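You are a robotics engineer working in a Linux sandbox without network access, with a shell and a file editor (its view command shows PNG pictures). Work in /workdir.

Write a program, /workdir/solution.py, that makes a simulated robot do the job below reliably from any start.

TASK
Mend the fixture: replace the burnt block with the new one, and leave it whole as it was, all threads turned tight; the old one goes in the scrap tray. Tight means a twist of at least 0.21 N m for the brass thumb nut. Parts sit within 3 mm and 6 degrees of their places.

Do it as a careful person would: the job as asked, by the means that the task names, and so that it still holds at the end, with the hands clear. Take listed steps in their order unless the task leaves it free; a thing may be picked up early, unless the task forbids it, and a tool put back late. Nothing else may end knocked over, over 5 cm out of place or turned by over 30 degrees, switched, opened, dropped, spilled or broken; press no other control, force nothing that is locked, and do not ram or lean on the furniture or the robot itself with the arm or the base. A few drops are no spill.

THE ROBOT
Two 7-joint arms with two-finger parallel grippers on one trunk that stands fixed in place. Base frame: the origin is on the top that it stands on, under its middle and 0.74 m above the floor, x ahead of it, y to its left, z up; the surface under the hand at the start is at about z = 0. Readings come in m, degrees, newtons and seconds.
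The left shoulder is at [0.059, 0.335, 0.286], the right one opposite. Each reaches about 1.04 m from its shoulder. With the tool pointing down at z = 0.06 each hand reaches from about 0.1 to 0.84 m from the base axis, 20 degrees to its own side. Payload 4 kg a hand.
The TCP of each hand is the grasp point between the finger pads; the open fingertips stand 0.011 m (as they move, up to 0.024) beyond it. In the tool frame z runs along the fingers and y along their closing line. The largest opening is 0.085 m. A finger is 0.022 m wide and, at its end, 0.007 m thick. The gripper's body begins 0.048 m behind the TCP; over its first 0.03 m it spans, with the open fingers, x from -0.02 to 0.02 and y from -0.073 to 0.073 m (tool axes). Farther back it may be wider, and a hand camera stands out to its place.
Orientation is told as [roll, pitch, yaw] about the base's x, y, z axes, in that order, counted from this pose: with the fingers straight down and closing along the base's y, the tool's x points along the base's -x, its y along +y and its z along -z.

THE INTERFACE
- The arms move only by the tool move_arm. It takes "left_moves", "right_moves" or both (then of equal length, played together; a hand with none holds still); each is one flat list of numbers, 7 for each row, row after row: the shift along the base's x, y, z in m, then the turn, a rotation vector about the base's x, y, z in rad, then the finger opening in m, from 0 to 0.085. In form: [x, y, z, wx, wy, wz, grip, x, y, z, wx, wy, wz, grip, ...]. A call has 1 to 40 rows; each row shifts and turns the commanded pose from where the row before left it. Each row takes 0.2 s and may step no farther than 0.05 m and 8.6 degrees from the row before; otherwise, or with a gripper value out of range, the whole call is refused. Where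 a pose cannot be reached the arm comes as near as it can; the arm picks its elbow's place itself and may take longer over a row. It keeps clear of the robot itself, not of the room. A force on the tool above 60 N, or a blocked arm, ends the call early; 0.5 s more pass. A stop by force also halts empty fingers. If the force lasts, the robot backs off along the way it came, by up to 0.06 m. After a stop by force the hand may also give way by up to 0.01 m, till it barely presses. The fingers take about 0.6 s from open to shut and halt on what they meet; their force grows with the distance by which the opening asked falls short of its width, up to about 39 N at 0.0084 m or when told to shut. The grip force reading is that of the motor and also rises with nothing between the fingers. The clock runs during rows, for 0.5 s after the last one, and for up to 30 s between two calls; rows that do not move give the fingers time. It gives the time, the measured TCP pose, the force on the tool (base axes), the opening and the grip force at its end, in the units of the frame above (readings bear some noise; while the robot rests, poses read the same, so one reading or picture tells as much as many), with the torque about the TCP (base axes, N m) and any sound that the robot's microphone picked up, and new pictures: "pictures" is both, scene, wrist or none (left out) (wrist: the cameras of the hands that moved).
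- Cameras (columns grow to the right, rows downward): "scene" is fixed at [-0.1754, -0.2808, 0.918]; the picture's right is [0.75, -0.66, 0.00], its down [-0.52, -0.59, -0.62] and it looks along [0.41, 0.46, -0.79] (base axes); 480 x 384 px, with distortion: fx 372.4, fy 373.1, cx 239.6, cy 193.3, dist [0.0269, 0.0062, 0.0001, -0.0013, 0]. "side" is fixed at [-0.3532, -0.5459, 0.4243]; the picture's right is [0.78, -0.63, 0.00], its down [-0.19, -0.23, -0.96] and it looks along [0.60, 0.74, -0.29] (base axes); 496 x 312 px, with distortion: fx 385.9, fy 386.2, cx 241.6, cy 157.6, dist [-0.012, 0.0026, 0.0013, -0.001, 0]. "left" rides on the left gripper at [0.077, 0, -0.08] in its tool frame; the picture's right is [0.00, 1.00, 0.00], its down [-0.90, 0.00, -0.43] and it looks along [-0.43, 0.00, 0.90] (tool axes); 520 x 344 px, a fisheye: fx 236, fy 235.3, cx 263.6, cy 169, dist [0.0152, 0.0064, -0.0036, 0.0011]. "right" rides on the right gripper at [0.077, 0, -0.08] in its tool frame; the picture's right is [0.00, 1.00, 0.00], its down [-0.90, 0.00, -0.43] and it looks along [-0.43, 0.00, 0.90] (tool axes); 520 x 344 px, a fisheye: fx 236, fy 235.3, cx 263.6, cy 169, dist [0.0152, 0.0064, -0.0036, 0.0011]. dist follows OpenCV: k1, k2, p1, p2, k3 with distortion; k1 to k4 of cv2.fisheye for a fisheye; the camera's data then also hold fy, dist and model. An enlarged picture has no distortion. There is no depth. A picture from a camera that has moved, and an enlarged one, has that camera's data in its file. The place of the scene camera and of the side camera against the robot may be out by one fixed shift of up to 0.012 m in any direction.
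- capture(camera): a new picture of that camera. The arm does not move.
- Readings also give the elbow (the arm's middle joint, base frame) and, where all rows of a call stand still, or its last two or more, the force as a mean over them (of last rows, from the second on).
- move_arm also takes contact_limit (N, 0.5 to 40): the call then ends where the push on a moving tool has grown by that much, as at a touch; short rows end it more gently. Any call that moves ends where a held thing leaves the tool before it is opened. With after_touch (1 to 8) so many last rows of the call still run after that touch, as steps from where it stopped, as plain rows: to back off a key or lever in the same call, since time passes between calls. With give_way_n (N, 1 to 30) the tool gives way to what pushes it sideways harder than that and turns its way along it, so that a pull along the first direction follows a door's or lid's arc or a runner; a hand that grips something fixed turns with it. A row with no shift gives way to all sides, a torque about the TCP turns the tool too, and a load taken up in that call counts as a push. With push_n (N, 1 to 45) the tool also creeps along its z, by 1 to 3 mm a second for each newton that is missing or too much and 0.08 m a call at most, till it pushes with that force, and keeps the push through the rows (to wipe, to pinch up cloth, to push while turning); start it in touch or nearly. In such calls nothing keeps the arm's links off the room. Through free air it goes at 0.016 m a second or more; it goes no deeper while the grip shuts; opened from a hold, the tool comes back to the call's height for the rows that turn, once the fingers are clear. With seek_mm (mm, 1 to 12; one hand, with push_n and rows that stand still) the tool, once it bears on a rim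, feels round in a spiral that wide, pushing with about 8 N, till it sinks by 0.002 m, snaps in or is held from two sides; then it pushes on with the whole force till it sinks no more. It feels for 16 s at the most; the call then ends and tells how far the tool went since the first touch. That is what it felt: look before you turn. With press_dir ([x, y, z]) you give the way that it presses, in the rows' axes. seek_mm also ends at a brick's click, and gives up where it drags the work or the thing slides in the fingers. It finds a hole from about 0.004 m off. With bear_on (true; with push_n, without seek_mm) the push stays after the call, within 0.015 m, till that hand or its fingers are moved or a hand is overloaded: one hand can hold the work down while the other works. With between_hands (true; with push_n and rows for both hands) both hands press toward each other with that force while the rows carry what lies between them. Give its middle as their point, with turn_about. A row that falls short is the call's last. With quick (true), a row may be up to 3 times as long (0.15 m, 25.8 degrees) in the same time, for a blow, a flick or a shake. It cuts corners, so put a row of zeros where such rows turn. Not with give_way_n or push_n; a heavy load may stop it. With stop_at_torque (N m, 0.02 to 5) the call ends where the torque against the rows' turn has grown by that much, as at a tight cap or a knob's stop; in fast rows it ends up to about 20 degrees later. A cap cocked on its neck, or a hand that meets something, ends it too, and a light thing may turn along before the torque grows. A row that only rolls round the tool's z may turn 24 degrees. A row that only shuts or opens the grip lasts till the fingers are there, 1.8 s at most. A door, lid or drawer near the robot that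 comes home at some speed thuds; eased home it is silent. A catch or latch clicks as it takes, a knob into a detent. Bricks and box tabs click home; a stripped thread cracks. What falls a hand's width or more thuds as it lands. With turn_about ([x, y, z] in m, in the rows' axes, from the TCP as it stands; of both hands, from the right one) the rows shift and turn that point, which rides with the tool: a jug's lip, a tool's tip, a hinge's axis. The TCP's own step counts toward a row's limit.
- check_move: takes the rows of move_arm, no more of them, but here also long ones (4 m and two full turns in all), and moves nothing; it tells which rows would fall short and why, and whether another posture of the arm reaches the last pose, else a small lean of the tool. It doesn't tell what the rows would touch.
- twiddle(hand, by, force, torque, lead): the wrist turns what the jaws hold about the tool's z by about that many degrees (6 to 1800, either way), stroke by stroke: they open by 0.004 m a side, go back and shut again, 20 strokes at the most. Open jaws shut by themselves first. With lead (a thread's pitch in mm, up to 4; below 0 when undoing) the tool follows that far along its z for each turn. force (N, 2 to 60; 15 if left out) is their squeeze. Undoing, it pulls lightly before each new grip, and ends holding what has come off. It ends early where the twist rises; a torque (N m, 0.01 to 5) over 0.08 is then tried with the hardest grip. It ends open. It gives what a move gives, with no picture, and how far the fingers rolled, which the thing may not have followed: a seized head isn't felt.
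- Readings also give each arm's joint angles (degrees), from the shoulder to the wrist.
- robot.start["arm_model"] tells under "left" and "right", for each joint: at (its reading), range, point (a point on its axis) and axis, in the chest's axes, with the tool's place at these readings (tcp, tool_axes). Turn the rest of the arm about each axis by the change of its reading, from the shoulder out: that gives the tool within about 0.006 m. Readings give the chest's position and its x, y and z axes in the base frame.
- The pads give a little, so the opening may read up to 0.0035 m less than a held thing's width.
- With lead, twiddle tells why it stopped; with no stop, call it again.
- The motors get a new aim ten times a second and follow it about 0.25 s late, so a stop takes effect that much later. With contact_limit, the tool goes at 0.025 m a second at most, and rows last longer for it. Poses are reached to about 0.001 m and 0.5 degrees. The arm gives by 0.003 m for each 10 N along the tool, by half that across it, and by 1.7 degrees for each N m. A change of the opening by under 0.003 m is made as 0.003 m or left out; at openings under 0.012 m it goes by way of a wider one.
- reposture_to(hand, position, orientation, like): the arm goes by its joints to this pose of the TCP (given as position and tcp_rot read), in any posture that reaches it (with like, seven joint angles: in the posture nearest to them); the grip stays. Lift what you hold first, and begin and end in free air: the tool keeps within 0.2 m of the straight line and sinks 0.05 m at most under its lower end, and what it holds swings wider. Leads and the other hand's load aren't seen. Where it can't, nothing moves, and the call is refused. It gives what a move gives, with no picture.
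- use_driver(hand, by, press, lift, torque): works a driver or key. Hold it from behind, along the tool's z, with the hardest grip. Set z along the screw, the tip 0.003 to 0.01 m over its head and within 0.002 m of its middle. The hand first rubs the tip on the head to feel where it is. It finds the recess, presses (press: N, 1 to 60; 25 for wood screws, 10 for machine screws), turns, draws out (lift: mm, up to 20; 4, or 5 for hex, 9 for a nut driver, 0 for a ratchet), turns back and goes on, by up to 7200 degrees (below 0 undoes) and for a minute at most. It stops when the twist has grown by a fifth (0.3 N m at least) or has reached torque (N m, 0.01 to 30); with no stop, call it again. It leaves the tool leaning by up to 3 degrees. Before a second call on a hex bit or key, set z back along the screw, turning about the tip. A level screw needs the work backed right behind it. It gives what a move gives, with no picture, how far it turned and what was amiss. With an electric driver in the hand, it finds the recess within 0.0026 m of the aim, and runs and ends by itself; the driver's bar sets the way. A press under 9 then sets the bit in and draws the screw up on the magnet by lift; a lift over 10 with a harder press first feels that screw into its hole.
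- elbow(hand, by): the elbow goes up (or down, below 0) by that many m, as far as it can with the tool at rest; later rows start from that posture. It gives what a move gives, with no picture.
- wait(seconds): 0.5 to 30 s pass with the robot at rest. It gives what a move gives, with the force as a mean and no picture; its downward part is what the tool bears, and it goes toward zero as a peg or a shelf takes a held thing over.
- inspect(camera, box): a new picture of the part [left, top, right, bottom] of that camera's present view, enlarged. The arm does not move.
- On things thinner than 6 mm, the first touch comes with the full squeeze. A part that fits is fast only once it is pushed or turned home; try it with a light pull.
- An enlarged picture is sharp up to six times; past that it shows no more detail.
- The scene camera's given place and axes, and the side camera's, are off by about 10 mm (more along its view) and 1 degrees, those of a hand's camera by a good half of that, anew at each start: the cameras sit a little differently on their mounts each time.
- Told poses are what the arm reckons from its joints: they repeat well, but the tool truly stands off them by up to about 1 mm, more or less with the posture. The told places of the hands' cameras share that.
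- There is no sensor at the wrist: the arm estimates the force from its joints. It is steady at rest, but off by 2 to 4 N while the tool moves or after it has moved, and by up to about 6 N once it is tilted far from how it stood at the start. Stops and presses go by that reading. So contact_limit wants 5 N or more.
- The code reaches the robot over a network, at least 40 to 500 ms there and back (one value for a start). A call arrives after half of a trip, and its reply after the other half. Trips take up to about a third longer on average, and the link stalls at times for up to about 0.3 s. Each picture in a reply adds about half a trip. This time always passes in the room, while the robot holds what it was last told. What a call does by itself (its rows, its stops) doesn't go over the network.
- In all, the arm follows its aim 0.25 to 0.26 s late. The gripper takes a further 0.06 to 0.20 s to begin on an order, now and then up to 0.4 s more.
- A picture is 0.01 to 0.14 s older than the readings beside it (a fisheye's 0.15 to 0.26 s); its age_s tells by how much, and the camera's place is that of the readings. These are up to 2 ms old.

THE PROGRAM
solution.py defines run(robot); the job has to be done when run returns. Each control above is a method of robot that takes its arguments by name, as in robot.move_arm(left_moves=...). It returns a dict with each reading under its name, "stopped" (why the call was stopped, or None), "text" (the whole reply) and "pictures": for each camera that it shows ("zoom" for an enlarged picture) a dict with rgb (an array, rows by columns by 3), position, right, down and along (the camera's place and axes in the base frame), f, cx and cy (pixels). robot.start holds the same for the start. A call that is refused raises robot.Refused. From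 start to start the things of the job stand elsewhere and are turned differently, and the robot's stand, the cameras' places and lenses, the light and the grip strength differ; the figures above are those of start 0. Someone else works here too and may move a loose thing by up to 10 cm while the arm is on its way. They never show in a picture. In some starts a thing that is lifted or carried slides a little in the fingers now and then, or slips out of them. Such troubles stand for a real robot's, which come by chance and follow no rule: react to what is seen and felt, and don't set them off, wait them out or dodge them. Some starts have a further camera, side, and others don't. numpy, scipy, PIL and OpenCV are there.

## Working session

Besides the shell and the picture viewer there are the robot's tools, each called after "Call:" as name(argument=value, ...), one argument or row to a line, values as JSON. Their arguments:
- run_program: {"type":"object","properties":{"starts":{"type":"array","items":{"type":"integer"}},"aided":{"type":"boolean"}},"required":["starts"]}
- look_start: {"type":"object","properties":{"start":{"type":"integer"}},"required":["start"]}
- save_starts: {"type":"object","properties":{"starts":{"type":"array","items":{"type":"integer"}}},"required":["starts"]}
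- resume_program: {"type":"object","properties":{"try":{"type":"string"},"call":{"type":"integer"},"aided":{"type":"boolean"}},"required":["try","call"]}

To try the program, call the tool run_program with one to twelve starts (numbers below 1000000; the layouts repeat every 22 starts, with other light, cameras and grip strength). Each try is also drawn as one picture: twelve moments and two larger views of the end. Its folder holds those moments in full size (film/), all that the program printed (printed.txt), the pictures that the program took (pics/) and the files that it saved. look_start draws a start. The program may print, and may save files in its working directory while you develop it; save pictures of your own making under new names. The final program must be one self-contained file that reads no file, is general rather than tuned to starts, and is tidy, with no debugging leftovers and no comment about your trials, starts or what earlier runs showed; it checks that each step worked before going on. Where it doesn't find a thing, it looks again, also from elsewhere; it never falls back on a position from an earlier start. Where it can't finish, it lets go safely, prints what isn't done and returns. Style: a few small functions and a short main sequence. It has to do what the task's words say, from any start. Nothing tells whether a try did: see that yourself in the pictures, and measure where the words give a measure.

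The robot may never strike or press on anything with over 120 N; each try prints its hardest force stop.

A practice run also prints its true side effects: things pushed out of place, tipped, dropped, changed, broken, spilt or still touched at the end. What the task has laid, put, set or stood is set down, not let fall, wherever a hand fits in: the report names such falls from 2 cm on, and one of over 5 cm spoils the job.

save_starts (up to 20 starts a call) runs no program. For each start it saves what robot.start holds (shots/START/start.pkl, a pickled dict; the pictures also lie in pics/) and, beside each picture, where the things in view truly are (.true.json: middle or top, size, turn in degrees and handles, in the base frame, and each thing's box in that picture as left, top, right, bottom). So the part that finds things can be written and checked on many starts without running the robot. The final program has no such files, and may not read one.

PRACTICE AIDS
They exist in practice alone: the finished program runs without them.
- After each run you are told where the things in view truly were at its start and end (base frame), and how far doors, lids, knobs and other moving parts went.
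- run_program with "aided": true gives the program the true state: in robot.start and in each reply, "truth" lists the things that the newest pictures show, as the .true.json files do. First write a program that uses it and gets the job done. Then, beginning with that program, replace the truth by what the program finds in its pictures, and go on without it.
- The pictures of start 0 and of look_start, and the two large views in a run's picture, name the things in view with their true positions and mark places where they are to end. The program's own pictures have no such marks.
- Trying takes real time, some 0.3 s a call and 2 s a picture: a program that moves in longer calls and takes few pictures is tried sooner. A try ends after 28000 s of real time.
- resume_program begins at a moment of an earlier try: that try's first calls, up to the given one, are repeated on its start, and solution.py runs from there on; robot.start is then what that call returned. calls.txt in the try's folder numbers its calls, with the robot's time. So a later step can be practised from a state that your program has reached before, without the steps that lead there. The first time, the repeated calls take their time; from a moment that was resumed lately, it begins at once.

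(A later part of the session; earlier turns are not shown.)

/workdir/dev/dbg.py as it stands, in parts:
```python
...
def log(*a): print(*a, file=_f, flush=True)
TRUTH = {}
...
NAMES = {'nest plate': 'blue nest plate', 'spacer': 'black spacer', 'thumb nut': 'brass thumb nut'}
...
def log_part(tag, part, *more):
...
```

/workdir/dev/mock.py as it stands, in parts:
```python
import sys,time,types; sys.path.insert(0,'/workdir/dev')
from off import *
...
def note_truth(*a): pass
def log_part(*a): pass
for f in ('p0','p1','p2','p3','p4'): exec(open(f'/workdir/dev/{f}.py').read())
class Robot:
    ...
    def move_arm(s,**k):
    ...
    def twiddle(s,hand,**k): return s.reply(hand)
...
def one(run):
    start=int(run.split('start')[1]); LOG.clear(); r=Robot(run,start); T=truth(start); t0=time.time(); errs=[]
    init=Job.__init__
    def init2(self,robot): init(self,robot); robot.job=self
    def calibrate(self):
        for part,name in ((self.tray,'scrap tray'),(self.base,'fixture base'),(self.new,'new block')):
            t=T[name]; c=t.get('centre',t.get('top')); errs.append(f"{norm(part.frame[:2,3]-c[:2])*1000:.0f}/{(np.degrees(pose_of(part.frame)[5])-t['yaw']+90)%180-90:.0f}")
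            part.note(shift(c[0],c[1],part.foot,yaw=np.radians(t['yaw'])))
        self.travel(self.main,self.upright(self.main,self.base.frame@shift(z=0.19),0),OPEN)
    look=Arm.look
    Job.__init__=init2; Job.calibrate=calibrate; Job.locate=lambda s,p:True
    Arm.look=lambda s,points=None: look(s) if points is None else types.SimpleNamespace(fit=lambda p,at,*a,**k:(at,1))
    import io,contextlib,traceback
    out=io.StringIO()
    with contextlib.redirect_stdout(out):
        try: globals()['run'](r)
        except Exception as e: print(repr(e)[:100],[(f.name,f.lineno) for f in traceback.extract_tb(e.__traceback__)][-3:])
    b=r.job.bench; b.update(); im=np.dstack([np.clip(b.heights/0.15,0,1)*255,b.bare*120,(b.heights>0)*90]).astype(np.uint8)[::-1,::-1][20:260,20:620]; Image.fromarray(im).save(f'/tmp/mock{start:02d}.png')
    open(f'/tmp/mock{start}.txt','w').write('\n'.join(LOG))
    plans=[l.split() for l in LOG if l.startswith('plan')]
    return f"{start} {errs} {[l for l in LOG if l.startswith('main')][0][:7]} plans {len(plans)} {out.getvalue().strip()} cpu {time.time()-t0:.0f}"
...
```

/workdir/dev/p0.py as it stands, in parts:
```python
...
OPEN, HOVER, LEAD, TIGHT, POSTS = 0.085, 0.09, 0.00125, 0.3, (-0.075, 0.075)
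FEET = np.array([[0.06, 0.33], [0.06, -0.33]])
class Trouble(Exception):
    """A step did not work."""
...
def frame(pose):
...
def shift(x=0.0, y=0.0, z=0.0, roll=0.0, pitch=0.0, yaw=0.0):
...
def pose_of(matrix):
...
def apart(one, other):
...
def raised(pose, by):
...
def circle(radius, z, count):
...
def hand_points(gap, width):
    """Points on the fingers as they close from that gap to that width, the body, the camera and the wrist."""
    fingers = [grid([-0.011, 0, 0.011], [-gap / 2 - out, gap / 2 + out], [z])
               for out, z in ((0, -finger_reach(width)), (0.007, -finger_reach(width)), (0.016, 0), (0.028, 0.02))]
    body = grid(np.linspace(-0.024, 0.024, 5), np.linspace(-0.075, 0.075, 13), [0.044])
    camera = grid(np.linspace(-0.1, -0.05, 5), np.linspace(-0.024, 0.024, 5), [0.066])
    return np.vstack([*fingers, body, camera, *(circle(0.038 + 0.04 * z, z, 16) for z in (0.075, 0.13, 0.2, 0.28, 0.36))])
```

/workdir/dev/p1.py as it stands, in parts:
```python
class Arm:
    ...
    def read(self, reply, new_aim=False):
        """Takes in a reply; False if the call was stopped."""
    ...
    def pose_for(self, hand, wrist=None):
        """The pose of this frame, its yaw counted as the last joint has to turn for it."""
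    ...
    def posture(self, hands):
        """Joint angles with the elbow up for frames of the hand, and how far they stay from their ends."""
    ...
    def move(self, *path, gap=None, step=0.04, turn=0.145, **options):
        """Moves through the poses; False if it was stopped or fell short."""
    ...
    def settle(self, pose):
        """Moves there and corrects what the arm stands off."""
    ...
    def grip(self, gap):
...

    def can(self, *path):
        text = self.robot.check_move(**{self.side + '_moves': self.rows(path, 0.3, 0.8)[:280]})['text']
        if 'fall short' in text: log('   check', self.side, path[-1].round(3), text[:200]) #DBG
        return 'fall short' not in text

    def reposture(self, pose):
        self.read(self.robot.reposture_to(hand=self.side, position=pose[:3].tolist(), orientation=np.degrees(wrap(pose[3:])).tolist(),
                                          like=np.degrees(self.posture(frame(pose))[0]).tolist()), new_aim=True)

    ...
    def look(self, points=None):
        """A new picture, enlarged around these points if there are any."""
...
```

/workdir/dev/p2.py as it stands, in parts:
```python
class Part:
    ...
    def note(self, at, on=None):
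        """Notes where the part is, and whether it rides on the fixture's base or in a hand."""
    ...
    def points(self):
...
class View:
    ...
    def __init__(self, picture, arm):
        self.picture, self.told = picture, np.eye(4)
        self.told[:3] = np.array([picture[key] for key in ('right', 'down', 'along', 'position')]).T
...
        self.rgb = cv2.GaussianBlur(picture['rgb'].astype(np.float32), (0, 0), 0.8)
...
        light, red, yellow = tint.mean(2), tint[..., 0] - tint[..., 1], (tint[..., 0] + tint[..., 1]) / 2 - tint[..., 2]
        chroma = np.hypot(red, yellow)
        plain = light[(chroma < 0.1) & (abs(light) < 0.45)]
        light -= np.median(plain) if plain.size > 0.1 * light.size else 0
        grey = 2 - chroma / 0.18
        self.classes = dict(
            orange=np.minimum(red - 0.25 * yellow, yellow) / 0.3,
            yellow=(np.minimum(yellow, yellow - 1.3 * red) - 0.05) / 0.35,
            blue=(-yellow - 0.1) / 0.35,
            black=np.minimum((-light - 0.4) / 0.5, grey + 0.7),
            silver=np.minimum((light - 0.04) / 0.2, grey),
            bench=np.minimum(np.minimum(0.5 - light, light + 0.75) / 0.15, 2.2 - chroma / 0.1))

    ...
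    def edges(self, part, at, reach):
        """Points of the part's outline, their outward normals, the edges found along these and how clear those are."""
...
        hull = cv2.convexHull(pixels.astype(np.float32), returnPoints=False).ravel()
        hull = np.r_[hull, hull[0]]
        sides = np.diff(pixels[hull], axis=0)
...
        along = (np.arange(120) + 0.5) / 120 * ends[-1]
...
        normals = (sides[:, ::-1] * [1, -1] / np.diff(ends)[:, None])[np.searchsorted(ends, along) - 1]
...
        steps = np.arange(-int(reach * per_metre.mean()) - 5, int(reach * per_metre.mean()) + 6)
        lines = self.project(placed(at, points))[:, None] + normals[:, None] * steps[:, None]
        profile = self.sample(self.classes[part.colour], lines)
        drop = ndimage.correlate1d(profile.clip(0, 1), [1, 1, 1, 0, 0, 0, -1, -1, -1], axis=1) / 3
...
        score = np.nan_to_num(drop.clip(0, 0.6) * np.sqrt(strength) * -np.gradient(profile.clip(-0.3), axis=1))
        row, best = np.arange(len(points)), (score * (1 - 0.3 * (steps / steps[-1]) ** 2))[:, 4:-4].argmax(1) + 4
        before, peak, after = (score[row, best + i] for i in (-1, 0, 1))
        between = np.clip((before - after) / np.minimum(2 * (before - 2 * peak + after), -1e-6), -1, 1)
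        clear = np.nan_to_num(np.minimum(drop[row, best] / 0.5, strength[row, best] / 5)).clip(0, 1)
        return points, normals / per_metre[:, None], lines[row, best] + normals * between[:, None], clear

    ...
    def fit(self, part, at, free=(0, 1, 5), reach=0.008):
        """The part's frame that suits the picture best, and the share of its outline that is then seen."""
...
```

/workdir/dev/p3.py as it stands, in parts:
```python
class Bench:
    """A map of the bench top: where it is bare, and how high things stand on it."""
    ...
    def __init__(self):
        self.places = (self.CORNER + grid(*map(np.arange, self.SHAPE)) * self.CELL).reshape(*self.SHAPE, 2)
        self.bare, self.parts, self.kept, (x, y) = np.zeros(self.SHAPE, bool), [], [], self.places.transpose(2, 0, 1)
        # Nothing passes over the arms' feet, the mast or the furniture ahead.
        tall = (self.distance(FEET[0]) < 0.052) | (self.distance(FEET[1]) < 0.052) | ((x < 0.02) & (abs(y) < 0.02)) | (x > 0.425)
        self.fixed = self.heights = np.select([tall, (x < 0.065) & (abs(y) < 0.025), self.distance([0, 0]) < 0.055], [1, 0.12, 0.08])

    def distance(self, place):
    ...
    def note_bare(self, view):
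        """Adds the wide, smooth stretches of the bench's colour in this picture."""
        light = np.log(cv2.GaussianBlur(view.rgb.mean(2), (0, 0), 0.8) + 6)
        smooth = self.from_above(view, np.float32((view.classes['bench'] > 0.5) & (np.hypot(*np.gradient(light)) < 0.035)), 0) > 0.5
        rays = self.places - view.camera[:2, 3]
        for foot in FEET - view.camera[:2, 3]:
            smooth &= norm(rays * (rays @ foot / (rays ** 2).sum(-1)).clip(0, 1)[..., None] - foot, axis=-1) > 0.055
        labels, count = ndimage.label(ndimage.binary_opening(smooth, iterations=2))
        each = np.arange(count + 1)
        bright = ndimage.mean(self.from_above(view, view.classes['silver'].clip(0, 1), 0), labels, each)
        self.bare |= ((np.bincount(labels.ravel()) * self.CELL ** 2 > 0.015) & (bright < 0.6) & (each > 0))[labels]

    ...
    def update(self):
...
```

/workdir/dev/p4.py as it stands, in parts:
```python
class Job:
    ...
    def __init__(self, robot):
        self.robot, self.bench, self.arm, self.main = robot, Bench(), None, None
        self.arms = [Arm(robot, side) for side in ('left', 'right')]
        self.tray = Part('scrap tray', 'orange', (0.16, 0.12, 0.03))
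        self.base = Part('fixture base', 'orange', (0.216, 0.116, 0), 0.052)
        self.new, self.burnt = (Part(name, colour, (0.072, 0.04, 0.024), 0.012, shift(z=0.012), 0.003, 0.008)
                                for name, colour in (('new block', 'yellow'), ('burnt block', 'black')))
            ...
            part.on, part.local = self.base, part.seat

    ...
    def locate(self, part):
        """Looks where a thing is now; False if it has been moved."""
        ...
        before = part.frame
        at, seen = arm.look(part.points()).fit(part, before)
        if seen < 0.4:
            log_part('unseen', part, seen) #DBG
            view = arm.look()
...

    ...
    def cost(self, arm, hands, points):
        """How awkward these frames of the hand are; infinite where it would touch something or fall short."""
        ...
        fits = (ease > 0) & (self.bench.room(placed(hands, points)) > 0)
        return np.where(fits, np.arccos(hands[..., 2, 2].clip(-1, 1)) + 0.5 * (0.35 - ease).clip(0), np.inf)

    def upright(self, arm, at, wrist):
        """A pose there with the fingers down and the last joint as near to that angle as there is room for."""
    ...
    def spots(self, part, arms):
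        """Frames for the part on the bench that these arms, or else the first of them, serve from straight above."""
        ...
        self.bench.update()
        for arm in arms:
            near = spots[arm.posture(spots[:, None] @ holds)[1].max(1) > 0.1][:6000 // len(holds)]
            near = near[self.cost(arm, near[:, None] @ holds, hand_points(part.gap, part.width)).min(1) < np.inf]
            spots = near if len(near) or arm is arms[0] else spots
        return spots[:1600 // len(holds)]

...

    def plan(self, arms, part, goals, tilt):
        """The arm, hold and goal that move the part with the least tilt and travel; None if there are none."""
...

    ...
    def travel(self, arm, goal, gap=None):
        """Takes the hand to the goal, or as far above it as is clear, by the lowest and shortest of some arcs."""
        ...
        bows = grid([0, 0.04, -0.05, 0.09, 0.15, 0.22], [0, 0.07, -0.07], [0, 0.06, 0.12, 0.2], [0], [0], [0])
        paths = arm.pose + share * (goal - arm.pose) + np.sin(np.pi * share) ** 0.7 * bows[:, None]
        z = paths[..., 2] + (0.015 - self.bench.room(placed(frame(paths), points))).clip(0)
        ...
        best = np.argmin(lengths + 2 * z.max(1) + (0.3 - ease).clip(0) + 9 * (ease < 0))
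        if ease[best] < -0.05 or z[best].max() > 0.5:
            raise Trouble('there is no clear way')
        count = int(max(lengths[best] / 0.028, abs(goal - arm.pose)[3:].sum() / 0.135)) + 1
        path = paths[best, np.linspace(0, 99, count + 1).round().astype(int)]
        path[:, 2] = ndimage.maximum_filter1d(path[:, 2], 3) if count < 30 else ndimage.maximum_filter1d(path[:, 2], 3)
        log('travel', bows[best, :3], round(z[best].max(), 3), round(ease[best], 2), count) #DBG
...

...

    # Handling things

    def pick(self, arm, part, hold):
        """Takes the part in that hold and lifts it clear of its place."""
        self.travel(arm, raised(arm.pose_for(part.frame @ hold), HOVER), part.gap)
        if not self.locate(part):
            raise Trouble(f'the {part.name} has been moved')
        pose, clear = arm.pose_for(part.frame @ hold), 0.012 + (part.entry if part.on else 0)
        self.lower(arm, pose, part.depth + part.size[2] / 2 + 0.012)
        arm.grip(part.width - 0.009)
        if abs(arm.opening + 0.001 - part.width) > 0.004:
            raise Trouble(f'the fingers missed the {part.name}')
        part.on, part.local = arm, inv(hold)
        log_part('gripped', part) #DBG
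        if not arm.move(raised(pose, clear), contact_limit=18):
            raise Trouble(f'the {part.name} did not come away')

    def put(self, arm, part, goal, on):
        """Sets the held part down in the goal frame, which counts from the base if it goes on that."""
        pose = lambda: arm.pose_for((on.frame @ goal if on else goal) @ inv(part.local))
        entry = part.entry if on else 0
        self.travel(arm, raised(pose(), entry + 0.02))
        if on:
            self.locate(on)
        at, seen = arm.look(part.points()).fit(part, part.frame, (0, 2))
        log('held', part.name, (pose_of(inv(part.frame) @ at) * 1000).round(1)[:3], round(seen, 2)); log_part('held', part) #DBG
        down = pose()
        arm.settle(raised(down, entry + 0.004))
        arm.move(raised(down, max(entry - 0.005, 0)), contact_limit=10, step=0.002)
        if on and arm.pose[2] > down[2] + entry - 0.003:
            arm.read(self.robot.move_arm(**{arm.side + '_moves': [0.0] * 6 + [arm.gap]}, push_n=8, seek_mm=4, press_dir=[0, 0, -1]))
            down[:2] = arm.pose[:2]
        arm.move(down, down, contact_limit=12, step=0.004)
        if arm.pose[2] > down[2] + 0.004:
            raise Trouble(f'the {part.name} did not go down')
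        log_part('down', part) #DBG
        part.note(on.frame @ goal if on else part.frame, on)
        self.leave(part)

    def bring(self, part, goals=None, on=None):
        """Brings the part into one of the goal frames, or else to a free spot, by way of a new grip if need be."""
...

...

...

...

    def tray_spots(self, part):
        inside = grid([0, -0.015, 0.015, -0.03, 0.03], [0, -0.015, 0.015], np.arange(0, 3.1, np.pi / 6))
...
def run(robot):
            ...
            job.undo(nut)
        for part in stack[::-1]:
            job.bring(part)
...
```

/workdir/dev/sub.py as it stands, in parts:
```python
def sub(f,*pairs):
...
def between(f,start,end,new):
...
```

```bash
cd /workdir; cat > /tmp/e.py <<'E'
import sys; sys.path.insert(0,'/workdir/dev')
from sub import *
sub('p0.py',"*(circle(0.038 + 0.04 * z, z, 16) for z in (0.075, 0.13, 0.2, 0.28, 0.36))","*(circle(min(0.03 + 0.15 * z, 0.068), z, 20) for z in (0.075, 0.13, 0.2, 0.28, 0.36))","np.linspace(-0.1, -0.05, 5)","np.linspace(-0.103, -0.05, 5)")
sub('p3.py',"(self.distance(FEET[0]) < 0.052) | (self.distance(FEET[1]) < 0.052) |","np.any([self.distance(foot - [back, 0]) < 0.046 for foot in FEET for back in (0, 0.03)], 0) |","[1, 0.12, 0.08]","[1, 0.12, 0.07]",", axis=-1) > 0.055",", axis=-1) > 0.05")
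sub('p2.py',"black=np.minimum((-light - 0.4) / 0.5, grey + 0.7)","black=np.minimum((-light - 0.25) / 0.4, grey + 0.7)",
"        strength = norm(","        outside = ndimage.correlate1d(profile.clip(0, 1), [0, 0, 0, 0, 0, 0, 1, 1, 1], axis=1) / 3\n        strength = norm(","drop.clip(0, 0.6) * np.sqrt(strength)","drop.clip(0, 0.6) * (1.1 - outside) * np.sqrt(strength)")
between('p4.py',"    # Handling things","    def tray_spots",'''    # Handling things

    def lower(self, arm, pose, height):
        """Brings the open hand down from that height to the pose."""
        if not (arm.settle(raised(pose, height)) and arm.move(pose, contact_limit=12) and arm.settle(pose)):
            raise Trouble('the fingers met something')

    def pick(self, arm, part, hold):
        """Takes the part in that hold and lifts it clear of its place."""
        self.travel(arm, raised(arm.pose_for(part.frame @ hold), HOVER), part.gap)
        if not self.locate(part):
            raise Trouble(f'the {part.name} has been moved')
        pose, clear = arm.pose_for(part.frame @ hold), 0.012 + (part.entry if part.on else 0)
        self.lower(arm, pose, part.depth + part.size[2] / 2 + 0.012)
        arm.grip(part.width - 0.009)
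        if not arm.holds(part):
            raise Trouble(f'the fingers missed the {part.name}')
        before, part.on, part.local = (part.on, part.local), arm, inv(hold)
        log_part('gripped', part) #DBG
        if not arm.move(raised(pose, clear), contact_limit=18) and arm.holds(part):
            arm.move(pose, contact_limit=12)
            part.on, part.local = before
        if part.on is not arm or not arm.holds(part):
            raise Trouble(f'the {part.name} did not come away')

    def put(self, arm, part, goal, on):
        """Sets the held part down in the goal frame, on the base or on its own."""
        entry, seat = part.entry if on else 0, inv(self.base.frame) @ goal
        self.travel(arm, raised(arm.pose_for(goal @ inv(part.local)), entry + 0.02))
        if on:
            at, seen = arm.look(on.points()).fit(on, on.frame, reach=0.004)
            on.note(at if seen > 0.55 else on.frame)
            log_part('base', on, seen) #DBG
        view = arm.look(part.points()); keep(view, arm, part, 'held') #DBG
        at, seen = view.fit(part, part.frame, (0, 2))
        log('held', part.name, (pose_of(inv(part.frame) @ at) * 1000).round(1)[:3], round(seen, 2)); log_part('held', part) #DBG
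        if seen > 0.4 and apart(at, part.frame) > 0.002:
            part.note(at, arm)
        goal = on.frame @ seat if on else goal
        down = arm.pose_for(goal @ inv(part.local))
        arm.settle(raised(down, entry + 0.004))
        arm.move(raised(down, max(entry - 0.005, 0)), contact_limit=10, step=0.002)
        if on and arm.pose[2] > down[2] + entry - 0.003:
            arm.read(self.robot.move_arm(**{arm.side + '_moves': [0.0] * 6 + [arm.gap]}, push_n=8, seek_mm=4, press_dir=[0, 0, -1]), new_aim=True)
            down[:2] = arm.pose[:2]
        arm.move(down, down, contact_limit=12, step=0.004)
        if not arm.holds(part) or arm.pose[2] > down[2] + 0.004:
            raise Trouble(f'the {part.name} did not go down')
        log_part('down', part) #DBG
        part.note(goal if on else part.frame, on)
        self.leave(part)

    def leave(self, part):
        """Lets go of the part, rises, and looks whether it lies as it should."""
        arm = self.arm
        arm.grip(part.gap)
        arm.move(*[raised(arm.aim, HOVER)] * 2)
        view = arm.look(part.points()); keep(view, arm, part, 'after') #DBG
        at, seen = view.fit(part, part.frame, (0, 1, 2, 5))
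        log('after', part.name, (pose_of(inv(part.frame) @ at) * 1000).round(1), round(seen, 2)); log_part('after', part) #DBG

    def bring(self, part, goals=None, on=None):
        """Brings the part into one of the goal frames, or else to a free spot, by way of a new grip if need be."""
        reach = lambda fixture: ([self.main], 0.3) if fixture else (self.arms, 1.0)
        self.shunned = []
        for _ in range(8):
            log('== bring', part.name, _) #DBG
            ends = self.spots(part, [self.main]) if goals is None else on.frame @ goals if on else goals
            direct = not (on and part.on in self.arms) and self.plan(part, ends, *reach(self.base in (on, part.on)))
            plan = direct or self.plan(part, self.spots(part, [self.main, *self.arms]), *reach(part.on is self.base))
            if not plan:
                break
            arm, hold, goal = plan
            try:
                target = part.frame @ hold
                if part.on is not arm:
                    self.pick(arm, part, hold)
                target = goal @ hold
                self.put(arm, part, goal, on if direct else None)
                if direct:
                    return
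            except Trouble as trouble:
                log('TROUBLE', trouble); log_part('trouble', part); print('T:', trouble) #DBG
                self.shunned.append(target)
                self.recover(arm, part)
        raise Trouble(f'the {part.name} could not be moved')

    def recover(self, arm, part):
        """Gets the hand clear after a step that went wrong."""
        if part.on is arm and not arm.holds(part):
            part.note(shift(*part.frame[:2, 3], part.foot, yaw=pose_of(part.frame)[5]))
            print('DROP', part.name, arm.pose[2].round(3)) #DBG
        if part.on is not arm:
            arm.grip(part.gap)
        arm.move(*[raised(arm.aim, 0.07)] * 2)
        view = arm.look(); keep(view, arm, part, 'trouble'); log_part('after trouble', part) #DBG

    def sweep(self, nut):
        """The hand's poses at both ends of the longest clear stroke round a nut, the undoing way."""
        self.bench.update()
        middle = self.upright(self.main, nut.frame @ nut.holds()[0], 0)
        poses = middle + np.linspace(-2.4, 2.4, 49)[:, None] * [0, 0, 0, 0, 0, 1]
        poses[:, 5] -= self.main.sense * self.main.posture(frame(middle))[0][6]
        runs = ndimage.label(self.cost(self.main, frame(poses), hand_points(nut.gap, nut.width)) < np.inf)[0]
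        return poses[runs == np.bincount(runs, runs > 0).argmax()][[0, -1]]

    def strokes(self, nut, sense, most):
        """Turns a nut off (sense 1) or on (-1) by strokes of the wrist; tells the turns after each, still gripping."""
        arm = self.main
        self.travel(arm, raised(self.sweep(nut).mean(0), HOVER), nut.gap)
        self.locate(nut)
        first, last = self.sweep(nut)[::sense]
        stroke = (last - first)[5] / 2 / np.pi
        log('stroke', round(stroke, 2)) #DBG
        self.lower(arm, (first + last) / 2, 0.025)
        for done in np.arange(0, sense * most, stroke):
            arm.move(raised(first, done * LEAD), gap=nut.width + 0.012)
            arm.grip(nut.width - 0.006)
            arm.move(raised(last, (done + stroke) * LEAD))
            yield abs(done + stroke)
            arm.grip(nut.width + 0.012)
        arm.move(raised((first + last) / 2, (done + stroke) * LEAD))

    def undo(self, nut):
        """Unscrews a nut till it comes away, and lays it aside."""
        arm = self.main
        for turns in self.strokes(nut, 1, 10):
            if turns > 6.5 and arm.move(raised(arm.aim, 0.02), contact_limit=10):
                log('free at', turns) #DBG
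                nut.on, nut.local = arm, inv(nut.holds()[0])
                return self.bring(nut)
        raise Trouble('a thumb nut does not come off')

    def tighten(self, nut):
        arm = self.main
        for _ in self.strokes(nut, -1, 4.2):
            log_part('stroked', nut) #DBG
        start = arm.aim
        for _ in range(14):
            reply = self.robot.twiddle(hand=arm.side, by=120, lead=LEAD * 1000, torque=TIGHT)
            arm.read(reply, new_aim=True); log('TEXT', reply['text'].split('chest axes')[-1][55:].replace('\\n', '|'), reply['stopped'], [k for k in reply if not k.startswith(('left', 'right'))])
            log_part('twiddled', nut) #DBG
            arm.move(np.r_[start[:2], arm.pose[2], start[3:]], gap=nut.width + 0.012)
            if reply['stopped'] or abs(reply['fingers rolled']) < 100 or 'tight' in reply['text']:
                break
        nut.local = nut.seat
        self.leave(nut)

''')
sub('p4.py',"def plan(self, arms, part, goals, tilt):","def plan(self, part, goals, arms, tilt):",
'''        for arm in arms:
            holds = part.holds()
            holds = holds[holds[:, 2, 2] > np.cos(tilt)]
            first = self.cost(arm, part.frame @ holds, points) + 0.6 * (arm is not self.arm)
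''','''        for arm in [part.on] if part.on in self.arms else arms:
            holds = inv(part.local)[None] if part.on is arm else part.holds()[part.holds()[:, 2, 2] > np.cos(tilt)]
            first = np.zeros(1) if part.on is arm else self.cost(arm, part.frame @ holds, points) + 0.6 * (arm is not self.arm)
''',
"        return np.where(fits, np.arccos(hands[..., 2, 2].clip(-1, 1)) + 0.5 * (0.35 - ease).clip(0), np.inf)",
"        failed = sum((apart(hands, other) < 0.03) & (abs(hands - other).max((-1, -2)) < 0.2) for other in self.shunned)\n        return np.where(fits, np.arccos(hands[..., 2, 2].clip(-1, 1)) + 0.5 * (0.35 - ease).clip(0) + 0.3 * failed, np.inf)",
"self.robot, self.bench, self.arm, self.main = robot, Bench(), None, None","self.robot, self.bench, self.arm, self.main, self.shunned = robot, Bench(), None, None, []",
"        for part in stack[::-1]:","        for part in stack[3::-1]:",
"        at, seen = arm.look(part.points()).fit(part, before)\n","        view = arm.look(part.points()); keep(view, arm, part, 'locate') #DBG\n        at, seen = view.fit(part, before)\n",
"        if ease[best] < -0.05 or z[best].max() > 0.5:","        if ease[best] < -0.25 or z[best].max() > 0.5:",
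"        path[:, 2] = ndimage.maximum_filter1d(path[:, 2], 3) if count < 30 else ndimage.maximum_filter1d(path[:, 2], 3)","        path[:, 2] = ndimage.maximum_filter1d(path[:, 2], 3)",
"paths = arm.pose + share * (goal - arm.pose)","paths = arm.aim + share * (goal - arm.aim)","abs(goal - arm.pose)[3:]","abs(goal - arm.aim)[3:]")
between('p1.py',"    def can(","    def reposture",'''    def holds(self, part):
        return abs(self.opening + 0.001 - part.width) < 0.004

''')
open('/workdir/dev/dbg.py','a').write('''
KEPT = []
def keep(view, arm, part, tag):
    ts = TRUTH.get(NAMES.get(part.name, part.name), [])
    KEPT.append(dict(tag=tag, name=part.name, at=part.frame, mount=arm.mount, colour=arm.bench_colour, hand=arm.frame, truth=ts, picture={k: v for k, v in view.picture.items() if k != 'rgb'},
                     png=cv2.imencode('.png', view.picture['rgb'])[1]))
    with open('kept.pkl', 'ab') as f: pickle.dump(KEPT[-1], f)
''')
sub('mock.py',"def log_part(*a): pass","def log_part(*a): pass\ndef keep(*a): pass","Arm.look=lambda s,points=None: look(s) if points is None","Arm.look=lambda s,points=None: look(s) if points is None")
E
python3 /tmp/e.py; OMP_NUM_THREADS=1 timeout 550 python3 dev/mock.py '012_*'; dev/build.sh
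```

```text
0 ['9/2', '13/3', '8/6'] main ri plans 16 done 900.2000000000008 cpu 16
10 ['15/2', '2/2', '16/-2'] main le plans 14 done 862.8000000000009 cpu 15
11 ['19/2', '5/-2', '9/3'] main le plans 14 done 848.6000000000008 cpu 16
15 ['7/-0', '5/1', '2/0'] main ri plans 16 done 945.8000000000008 cpu 16
16 ['18/-0', '18/2', '8/-4'] main ri plans 16 done 928.0000000000003 cpu 17
18 ['6/2', '6/1', '3/-1'] main le plans 16 done 911.800000000001 cpu 17
2 ['11/1', '13/2', '10/-3'] main le plans 14 done 856.8000000000009 cpu 17
21 ['9/2', '8/-1', '10/1'] main le plans 14 done 868.200000000001 cpu 16
3 ['11/2', '4/-2', '11/-1'] main le plans 16 done 901.8000000000009 cpu 17
5 ['8/2', '7/-1', '8/7'] main le plans 14 done 863.6000000000008 cpu 16
6 ['7/-0', '6/-1', '8/6'] main le plans 16 done 888.0000000000009 cpu 17
9 ['2/2', '4/-2', '1/-0'] main ri plans 16 done 891.600000000001 cpu 17
771 solution.py
```

```bash
cd /workdir; ls; ls dev runs | head -80; cat dev/build.sh dev/lg.sh; cat dev/dbg.py
```

```text
__pycache__
dev
pics
runs
shots
solution.py
start0
dev:
build.sh
dbg.py
e7.py
e8.py
kin.py
lay.py
lg.sh
mock.py
mont.py
off.py
old
old2
p0.py
p1.py
p2.py
p3.py
p4.py
p_arm.py
post.py
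reach.py
sub.py
v.png

runs:
003_start0
004_start0
005_start0
006_start0
007_start0
008_start0
009_start0
010_start0
011_start1
011_start13
011_start15
011_start19
011_start4
011_start8
012_start0
012_start10
012_start11
012_start15
012_start16
012_start18
012_start2
012_start21
012_start3
012_start5
012_start6
012_start9
013_start0
013_start10
013_start2
013_start5
014_start0
014_start10
014_start2
014_start5
015_start10
#!/bin/bash
cd /workdir; cat dev/dbg.py dev/p0.py dev/p1.py dev/p2.py dev/p3.py dev/p4.py > solution.py; python3 -m py_compile solution.py && wc -l solution.py
#!/bin/bash
# lg.sh run [pattern]: short log
grep -v -E "^(travel|kept|survey|mount|calib|main|stroke)" runs/$1/log.txt | grep -v -E "^   [lr] .*\] $" | sed 's/true-est/e/; s/  */ /g; s/\[ /[/g' | cut -c1-${2:-170}
import time, pickle
import numpy as np
np.set_printoptions(suppress=True, linewidth=200)
_f = open('log.txt', 'w')
def log(*a): print(*a, file=_f, flush=True)
TRUTH = {}
def note_truth(reply):
    seen = {}
    for t in reply.get('truth', []) or []:
        if 'drawer' not in t['name']: seen.setdefault(t['name'], []).append(t)
    TRUTH.update(seen)
def log_reply(arm, reply):
    note_truth(reply)
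    get = lambda n: np.array(reply[arm.side + '_' + n])
    extra = [l for l in reply['text'].split('\n') if not l.startswith(('left_', 'right_', 'chest', 'time', 'stop')) and 'joints allow' not in l]
    log('  ', arm.side[0], reply['time'], (arm.pose[:3] * 1000).round(1), np.degrees(arm.pose[3:]).round(1), 'F', get('force'), 'T', get('wrist_torque')[2], 'o', round(arm.opening * 1000, 1), get('gripper_force'),
        'q', get('joint angles').round().astype(int), reply['stopped'] or '', *[e[:300] for e in extra])
NAMES = {'nest plate': 'blue nest plate', 'spacer': 'black spacer', 'thumb nut': 'brass thumb nut'}
RISE = {'fixture base': 0.019, 'new block': 0.003, 'burnt block': 0.003, 'nest plate': 0.002, 'press bar': -0.013, 'thumb nut': -0.0027, 'scrap tray': -0.011}
def log_part(tag, part, *more):
    p = pose_of(part.frame); c = (part.frame @ [0, 0, RISE.get(part.name, 0), 1])[:3]
    ts = TRUTH.get(NAMES.get(part.name, part.name), []); out = ''
    if ts:
        t = min(ts, key=lambda t: np.linalg.norm(c - t.get('centre', t.get('top'))))
        out = f"true-est {((t.get('centre', t.get('top')) - c) * 1000).round(1)} yaw {(t['yaw'] - np.degrees(p[5]) + 90) % 180 - 90:.1f} tilt {t.get('tilt')}"
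    log(tag, part.name, (c * 1000).round(1), round(np.degrees(p[5]), 1), out, *np.round(more, 2))

KEPT = []
def keep(view, arm, part, tag):
    ts = TRUTH.get(NAMES.get(part.name, part.name), [])
    KEPT.append(dict(tag=tag, name=part.name, at=part.frame, mount=arm.mount, colour=arm.bench_colour, hand=arm.frame, truth=ts, picture={k: v for k, v in view.picture.items() if k != 'rgb'},
                     png=cv2.imencode('.png', view.picture['rgb'])[1]))
    with open('kept.pkl', 'ab') as f: pickle.dump(KEPT[-1], f)
```

```bash
cd /workdir; cat dev/p0.py dev/p1.py dev/p2.py
```

```text
"""Mends the fixture: takes it apart, swaps the burnt block for the new one and builds it up again."""
import cv2
import numpy as np
from numpy.linalg import inv, norm
from scipy import ndimage, optimize
from scipy.spatial.transform import Rotation

# A pose is [x, y, z, roll, pitch, yaw] in m and rad, a frame is its 4 x 4 matrix. In the hand's frame the
# fingers point along -z and close along y, and the camera stands out toward -x.
OPEN, HOVER, LEAD, TIGHT, POSTS = 0.085, 0.09, 0.00125, 0.3, (-0.075, 0.075)
FEET = np.array([[0.06, 0.33], [0.06, -0.33]])


class Trouble(Exception):
    """A step did not work."""


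def wrap(angle):
    return (angle + np.pi) % (2 * np.pi) - np.pi


def frame(pose):
    rows = np.reshape(pose, (-1, 6))
    matrix = np.tile(np.eye(4), (len(rows), 1, 1))
    matrix[:, :3, :3], matrix[:, :3, 3] = Rotation.from_euler('xyz', rows[:, 3:]).as_matrix(), rows[:, :3]
    return matrix.reshape(*np.shape(pose)[:-1], 4, 4)


def shift(x=0.0, y=0.0, z=0.0, roll=0.0, pitch=0.0, yaw=0.0):
    return frame(np.stack(np.broadcast_arrays(x, y, z, roll, pitch, yaw), -1))


def pose_of(matrix):
    return np.r_[matrix[:3, 3], Rotation.from_matrix(matrix[:3, :3]).as_euler('xyz')]


def placed(matrix, points):
    return points @ np.swapaxes(matrix[..., :3, :3], -1, -2) + matrix[..., None, :3, 3]


def apart(one, other):
    return norm(one[..., :3, 3] - other[..., :3, 3], axis=-1)


def raised(pose, by):
    return pose + [0, 0, by, 0, 0, 0]


def grid(*values):
    return np.stack(np.meshgrid(*values, indexing='ij'), -1).reshape(-1, len(values))


def circle(radius, z, count):
    angles = np.arange(count) * 2 * np.pi / count
    return np.c_[radius * np.cos(angles), radius * np.sin(angles), np.full(count, z)]


def finger_reach(gap):
    """How far the fingertips stand beyond the TCP at this opening."""
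    return np.sqrt(0.0572 ** 2 - (gap / 2 - 0.0052) ** 2) - 0.0324


def hand_points(gap, width):
    """Points on the fingers as they close from that gap to that width, the body, the camera and the wrist."""
    fingers = [grid([-0.011, 0, 0.011], [-gap / 2 - out, gap / 2 + out], [z])
               for out, z in ((0, -finger_reach(width)), (0.007, -finger_reach(width)), (0.016, 0), (0.028, 0.02))]
    body = grid(np.linspace(-0.024, 0.024, 5), np.linspace(-0.075, 0.075, 13), [0.044])
    camera = grid(np.linspace(-0.103, -0.05, 5), np.linspace(-0.024, 0.024, 5), [0.066])
    return np.vstack([*fingers, body, camera, *(circle(min(0.03 + 0.15 * z, 0.068), z, 20) for z in (0.075, 0.13, 0.2, 0.28, 0.36))])


class Arm:
    """One arm: its readings, a rough model of its reach, its moves and its camera."""

    def __init__(self, robot, side):
        self.robot, self.side, self.sense = robot, side, 1 if side == 'right' else -1
        model = robot.start['arm_model'][side]
        points = np.array(model['point'] + [model['tcp']]) + robot.start['chest position']
        self.shoulder = np.r_[points[0, :2], points[1, 2]]
        self.links = norm(points[[3, 5, 7]] - points[[1, 3, 5]], axis=1)
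        self.read(robot.start, new_aim=True)
        self.gap, self.mount, self.bench_colour = OPEN, np.eye(4), np.ones(3)
        self.wide = View(robot.start['pictures'][side], self)
        self.lens = inv(self.frame) @ self.wide.told

    def read(self, reply, new_aim=False):
        """Takes in a reply; False if the call was stopped."""
        get = lambda name: np.array(reply[f'{self.side}_{name}'])
        self.reply, self.joints, self.opening = reply, np.radians(get('joint angles')), float(get('opening'))
        self.frame = frame(np.r_[get('position'), np.radians(get('tcp_rot'))])
        self.pose = self.pose_for(self.frame, self.sense * self.joints[6])
        if new_aim or reply['stopped']:
            self.aim = self.pose
        log_reply(self, reply) #DBG
        return not reply['stopped']

    def bearing(self, hand):
        wrist = hand[..., :3, 3] + self.links[2] * hand[..., :3, 2] - self.shoulder
        return np.arctan2(wrist[..., 1], wrist[..., 0])

    def pose_for(self, hand, wrist=None):
        """The pose of this frame, its yaw counted as the last joint has to turn for it."""
        pose = pose_of(hand)
        middle = self.bearing(hand) - np.pi + (self.sense * self.posture(hand)[0][6] if wrist is None else wrist)
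        return np.r_[pose[:5], middle + wrap(pose[5] - middle)]

    def posture(self, hands):
        """Joint angles with the elbow up for frames of the hand, and how far they stay from their ends."""
        upper, fore, hand = self.links
        wrist = hands[..., :3, 3] + hand * hands[..., :3, 2] - self.shoulder
        span, bearing = norm(wrist, axis=-1), self.bearing(hands)
        elbow = np.arccos(np.clip((span ** 2 - 0.025 ** 2 - upper ** 2 - fore ** 2) / (2 * upper * fore), -1, 1))
        lean = np.arccos(wrist[..., 2] / span) - np.arctan2(fore * np.sin(elbow), upper + fore * np.cos(elbow))
        rest = np.swapaxes(shift(pitch=lean + elbow, yaw=bearing)[..., :3, :3], -1, -2) @ hands[..., :3, :3] * [1, -1, -1]
        twist, bend = np.arctan2(rest[..., 1, 2], rest[..., 0, 2]), np.arccos(np.clip(rest[..., 2, 2], -1, 1))
        roll = np.arctan2(rest[..., 2, 1], -rest[..., 2, 0])
        joints = np.stack([self.sense * bearing, lean, 0 * lean, elbow, -self.sense * twist, bend, -self.sense * roll], -1)
        margins = [2 * (2.53 - elbow), elbow - 0.25, 2.04 - bend, bend - 0.08, 1.6 - abs(twist), 3.05 - abs(roll)]
        return joints, np.min(margins, axis=0)

    def rows(self, path, step, turn):
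        poses = [self.aim]
        for goal in path:
            count = max(norm((goal - poses[-1])[:3]) / step, np.abs(goal - poses[-1])[3:].sum() / turn)
            poses += list(np.linspace(poses[-1], goal, int(count) + 2)[1:])
        poses = np.array(poses)
        turns = Rotation.from_euler('xyz', poses[:, 3:])
        return np.c_[np.diff(poses[:, :3].round(4), axis=0), (turns[1:] * turns[:-1].inv()).as_rotvec(),
                     np.full(len(poses) - 1, self.gap)].ravel().tolist()

    def move(self, *path, gap=None, step=0.04, turn=0.145, **options):
        """Moves through the poses; False if it was stopped or fell short."""
        self.gap = self.gap if gap is None else gap
        rows, self.aim = self.rows(path, step, turn), path[-1]
        for i in range(0, len(rows), 280):
            if not self.read(self.robot.move_arm(**{self.side + '_moves': rows[i:i + 280]}, **options)):
                return False
        if norm((self.pose - self.aim)[:3]) > 0.01:
            self.aim = self.pose
        return self.aim is path[-1]

    def settle(self, pose):
        """Moves there and corrects what the arm stands off."""
        for _ in range(3):
            if not self.move(pose, pose):
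                return False
            if np.abs((self.pose - pose) * [1, 1, 0.5, 0.05, 0.05, 0.07]).max() < 0.0004:
                break
            self.aim = pose + 0.6 * (self.pose - pose)
        return True

    def grip(self, gap):
        self.gap = gap
        self.read(self.robot.move_arm(**{self.side + '_moves': [0.0] * 6 + [gap]}))

    def holds(self, part):
        return abs(self.opening + 0.001 - part.width) < 0.004

    def reposture(self, pose):
        self.read(self.robot.reposture_to(hand=self.side, position=pose[:3].tolist(), orientation=np.degrees(wrap(pose[3:])).tolist(),
                                          like=np.degrees(self.posture(frame(pose))[0]).tolist()), new_aim=True)

    def facing(self, bearing, radius, z, pitch=0.0):
        """A pose beside the arm's own foot, the camera outward."""
        return self.pose_for(shift(*self.shoulder[:2], z, yaw=bearing) @ shift(radius, pitch=pitch, yaw=np.pi))

    def draw_in(self):
        """Brings the hand back from the furniture and up over the arm's own foot."""
        home = self.facing(0, 0.21, 0.45)
        near = np.r_[min(self.pose[0], home[0]), self.pose[1], max(self.pose[2], 0.38), self.pose[3:]]
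        near[5] = 0.75 * near[5] + 0.25 * (self.bearing(frame(near)) - np.pi)
        self.move(near, np.r_[home[0], (near[1:] + home[1:]) / 2], home, gap=0.02)
        self.reposture(home)

    def park(self):
        self.reposture(self.facing(0, 0.25, 0.67, 0.55))

    def look(self, points=None):
        """A new picture, enlarged around these points if there are any."""
        if points is None:
            reply = self.robot.capture(camera=self.side)
            note_truth(reply) #DBG
            return View(reply['pictures'][self.side], self)
        pixels, size = self.wide.project(points, self.frame @ self.lens @ self.mount), self.wide.rgb.shape[1::-1]
        half = np.minimum(np.ptp(pixels, axis=0).max() / 2 + 22, min(size) / 2)
        middle = ((pixels.min(0) + pixels.max(0)) / 2).clip(half, size - half)
        reply = self.robot.inspect(camera=self.side, box=np.r_[middle - half, middle + half].astype(int).tolist())
        note_truth(reply) #DBG
        return View(reply['pictures']['zoom'], self)


class Part:
    """A box or an upright cylinder as the camera sees it; its frame lies `foot` above its lowest point."""

    def __init__(self, name, colour, size, foot=None, seat=None, depth=0.0, entry=0.0):
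        self.name, self.colour, self.size, self.round = name, colour, np.array(size), size[0] == size[1]
        self.foot, self.seat, self.depth, self.entry = foot or size[2] / 2, seat, depth, entry
        self.width, self.gap, self.on, self.local, half = size[1], min(size[1] + 0.024, OPEN), None, None, self.size / 2
        rim = circle(half[0], 0, 32) if self.round else grid([-half[0], half[0]], [-half[1], half[1]], [0])
        self.corners = np.vstack([rim + [0, 0, half[2]], rim - [0, 0, half[2]]])
        self.sole = grid(*(np.linspace(-h, h, int(h / 0.006) + 2) for h in half[:2]), [-self.foot])

    @property
    def frame(self):
        return self.local if self.on is None else self.on.frame @ self.local

    def note(self, at, on=None):
        """Notes where the part is, and whether it rides on the fixture's base or in a hand."""
        self.on, self.local = on, at if on is None else inv(on.frame) @ at

    def points(self):
        return placed(self.frame, self.corners)

    def turns(self):
        """The turns that leave the part looking the same."""
        return shift(yaw=np.arange(0, 6.28, np.pi / 8 if self.round else np.pi))

    def holds(self):
        """Frames of the hand, in the part's own, in which the pads take it across its width."""
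        pitch = np.radians([0, 15, -15, 30, -30, 45, -45])
        tips = shift(z=0.011 * abs(np.sin(pitch)) - self.depth, pitch=pitch)
        return (self.turns()[:, None] @ tips @ shift(z=finger_reach(self.width))).reshape(-1, 4, 4)


class View:
    """A picture of a hand camera, its colours counted against the bench's."""

    def __init__(self, picture, arm):
        self.picture, self.told = picture, np.eye(4)
        self.told[:3] = np.array([picture[key] for key in ('right', 'down', 'along', 'position')]).T
        self.camera = self.told @ arm.mount
        self.rgb = cv2.GaussianBlur(picture['rgb'].astype(np.float32), (0, 0), 0.8)
        tint = np.log((self.rgb + 6) / (arm.bench_colour + 6)).astype(np.float32)
        light, red, yellow = tint.mean(2), tint[..., 0] - tint[..., 1], (tint[..., 0] + tint[..., 1]) / 2 - tint[..., 2]
        chroma = np.hypot(red, yellow)
        plain = light[(chroma < 0.1) & (abs(light) < 0.45)]
        light -= np.median(plain) if plain.size > 0.1 * light.size else 0
        grey = 2 - chroma / 0.18
        self.classes = dict(
            orange=np.minimum(red - 0.25 * yellow, yellow) / 0.3,
            yellow=(np.minimum(yellow, yellow - 1.3 * red) - 0.05) / 0.35,
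            blue=(-yellow - 0.1) / 0.35,
            black=np.minimum((-light - 0.25) / 0.4, grey + 0.7),
            silver=np.minimum((light - 0.04) / 0.2, grey),
            bench=np.minimum(np.minimum(0.5 - light, light + 0.75) / 0.15, 2.2 - chroma / 0.1))

    def project(self, points, camera=None):
        local, picture = placed(inv(self.camera if camera is None else camera), points), self.picture
        scale = 1 / np.maximum(local[:, 2], 1e-3)
        if picture.get('model') == 'fisheye':
            off = np.hypot(local[:, 0], local[:, 1]) + 1e-9
            angle = np.arctan2(off, local[:, 2]).clip(0, 1.5)
            scale = angle * np.polyval([*picture['dist'][::-1], 1], angle ** 2) / off
        return local[:, :2] * scale[:, None] * [picture['f'], picture.get('fy', picture['f'])] + [picture['cx'], picture['cy']]

    def sample(self, image, pixels):
        return cv2.remap(image, pixels.astype(np.float32), None, cv2.INTER_LINEAR, borderValue=(np.nan,) * 3)

    def edges(self, part, at, reach):
        """Points of the part's outline, their outward normals, the edges found along these and how clear those are."""
        pixels = self.project(placed(at, part.corners))
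        hull = cv2.convexHull(pixels.astype(np.float32), returnPoints=False).ravel()
        hull = np.r_[hull, hull[0]]
        sides = np.diff(pixels[hull], axis=0)
        ends = np.r_[0, np.cumsum(norm(sides, axis=1))]
        along = (np.arange(120) + 0.5) / 120 * ends[-1]
        points = np.c_[tuple(np.interp(along, ends, part.corners[hull, i]) for i in range(3))]
        normals = (sides[:, ::-1] * [1, -1] / np.diff(ends)[:, None])[np.searchsorted(ends, along) - 1]
        per_metre = self.picture['f'] / placed(inv(self.camera) @ at, points)[:, 2]
        steps = np.arange(-int(reach * per_metre.mean()) - 5, int(reach * per_metre.mean()) + 6)
        lines = self.project(placed(at, points))[:, None] + normals[:, None] * steps[:, None]
        profile = self.sample(self.classes[part.colour], lines)
        drop = ndimage.correlate1d(profile.clip(0, 1), [1, 1, 1, 0, 0, 0, -1, -1, -1], axis=1) / 3
        outside = ndimage.correlate1d(profile.clip(0, 1), [0, 0, 0, 0, 0, 0, 1, 1, 1], axis=1) / 3
        strength = norm(np.gradient(self.sample(self.rgb, lines), axis=1), axis=2)
        score = np.nan_to_num(drop.clip(0, 0.6) * (1.1 - outside) * np.sqrt(strength) * -np.gradient(profile.clip(-0.3), axis=1))
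        row, best = np.arange(len(points)), (score * (1 - 0.3 * (steps / steps[-1]) ** 2))[:, 4:-4].argmax(1) + 4
        before, peak, after = (score[row, best + i] for i in (-1, 0, 1))
        between = np.clip((before - after) / np.minimum(2 * (before - 2 * peak + after), -1e-6), -1, 1)
        clear = np.nan_to_num(np.minimum(drop[row, best] / 0.5, strength[row, best] / 5)).clip(0, 1)
        return points, normals / per_metre[:, None], lines[row, best] + normals * between[:, None], clear

    def misfit(self, edges, at, camera=None):
        points, normals, found, clear = edges
        return ((self.project(placed(at, points), camera) - found) * normals).sum(1)

    def fit(self, part, at, free=(0, 1, 5), reach=0.008):
        """The part's frame that suits the picture best, and the share of its outline that is then seen."""
        def moved(values):
            change = np.zeros(6)
            change[list(free)] = values
            return at @ frame(change)

        for far in (reach, reach / 2, 0.002, 0.001):
            edges = self.edges(part, at, far)
            residue = lambda values: np.r_[edges[3] * self.misfit(edges, moved(values)), 0.003 * values]
            at = moved(optimize.least_squares(residue, np.zeros(len(free)), loss='cauchy', f_scale=far / 4, x_scale=0.01, gtol=1e-14).x)
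        return at, np.mean(edges[3] * (abs(self.misfit(edges, at)) < 0.0007))
```

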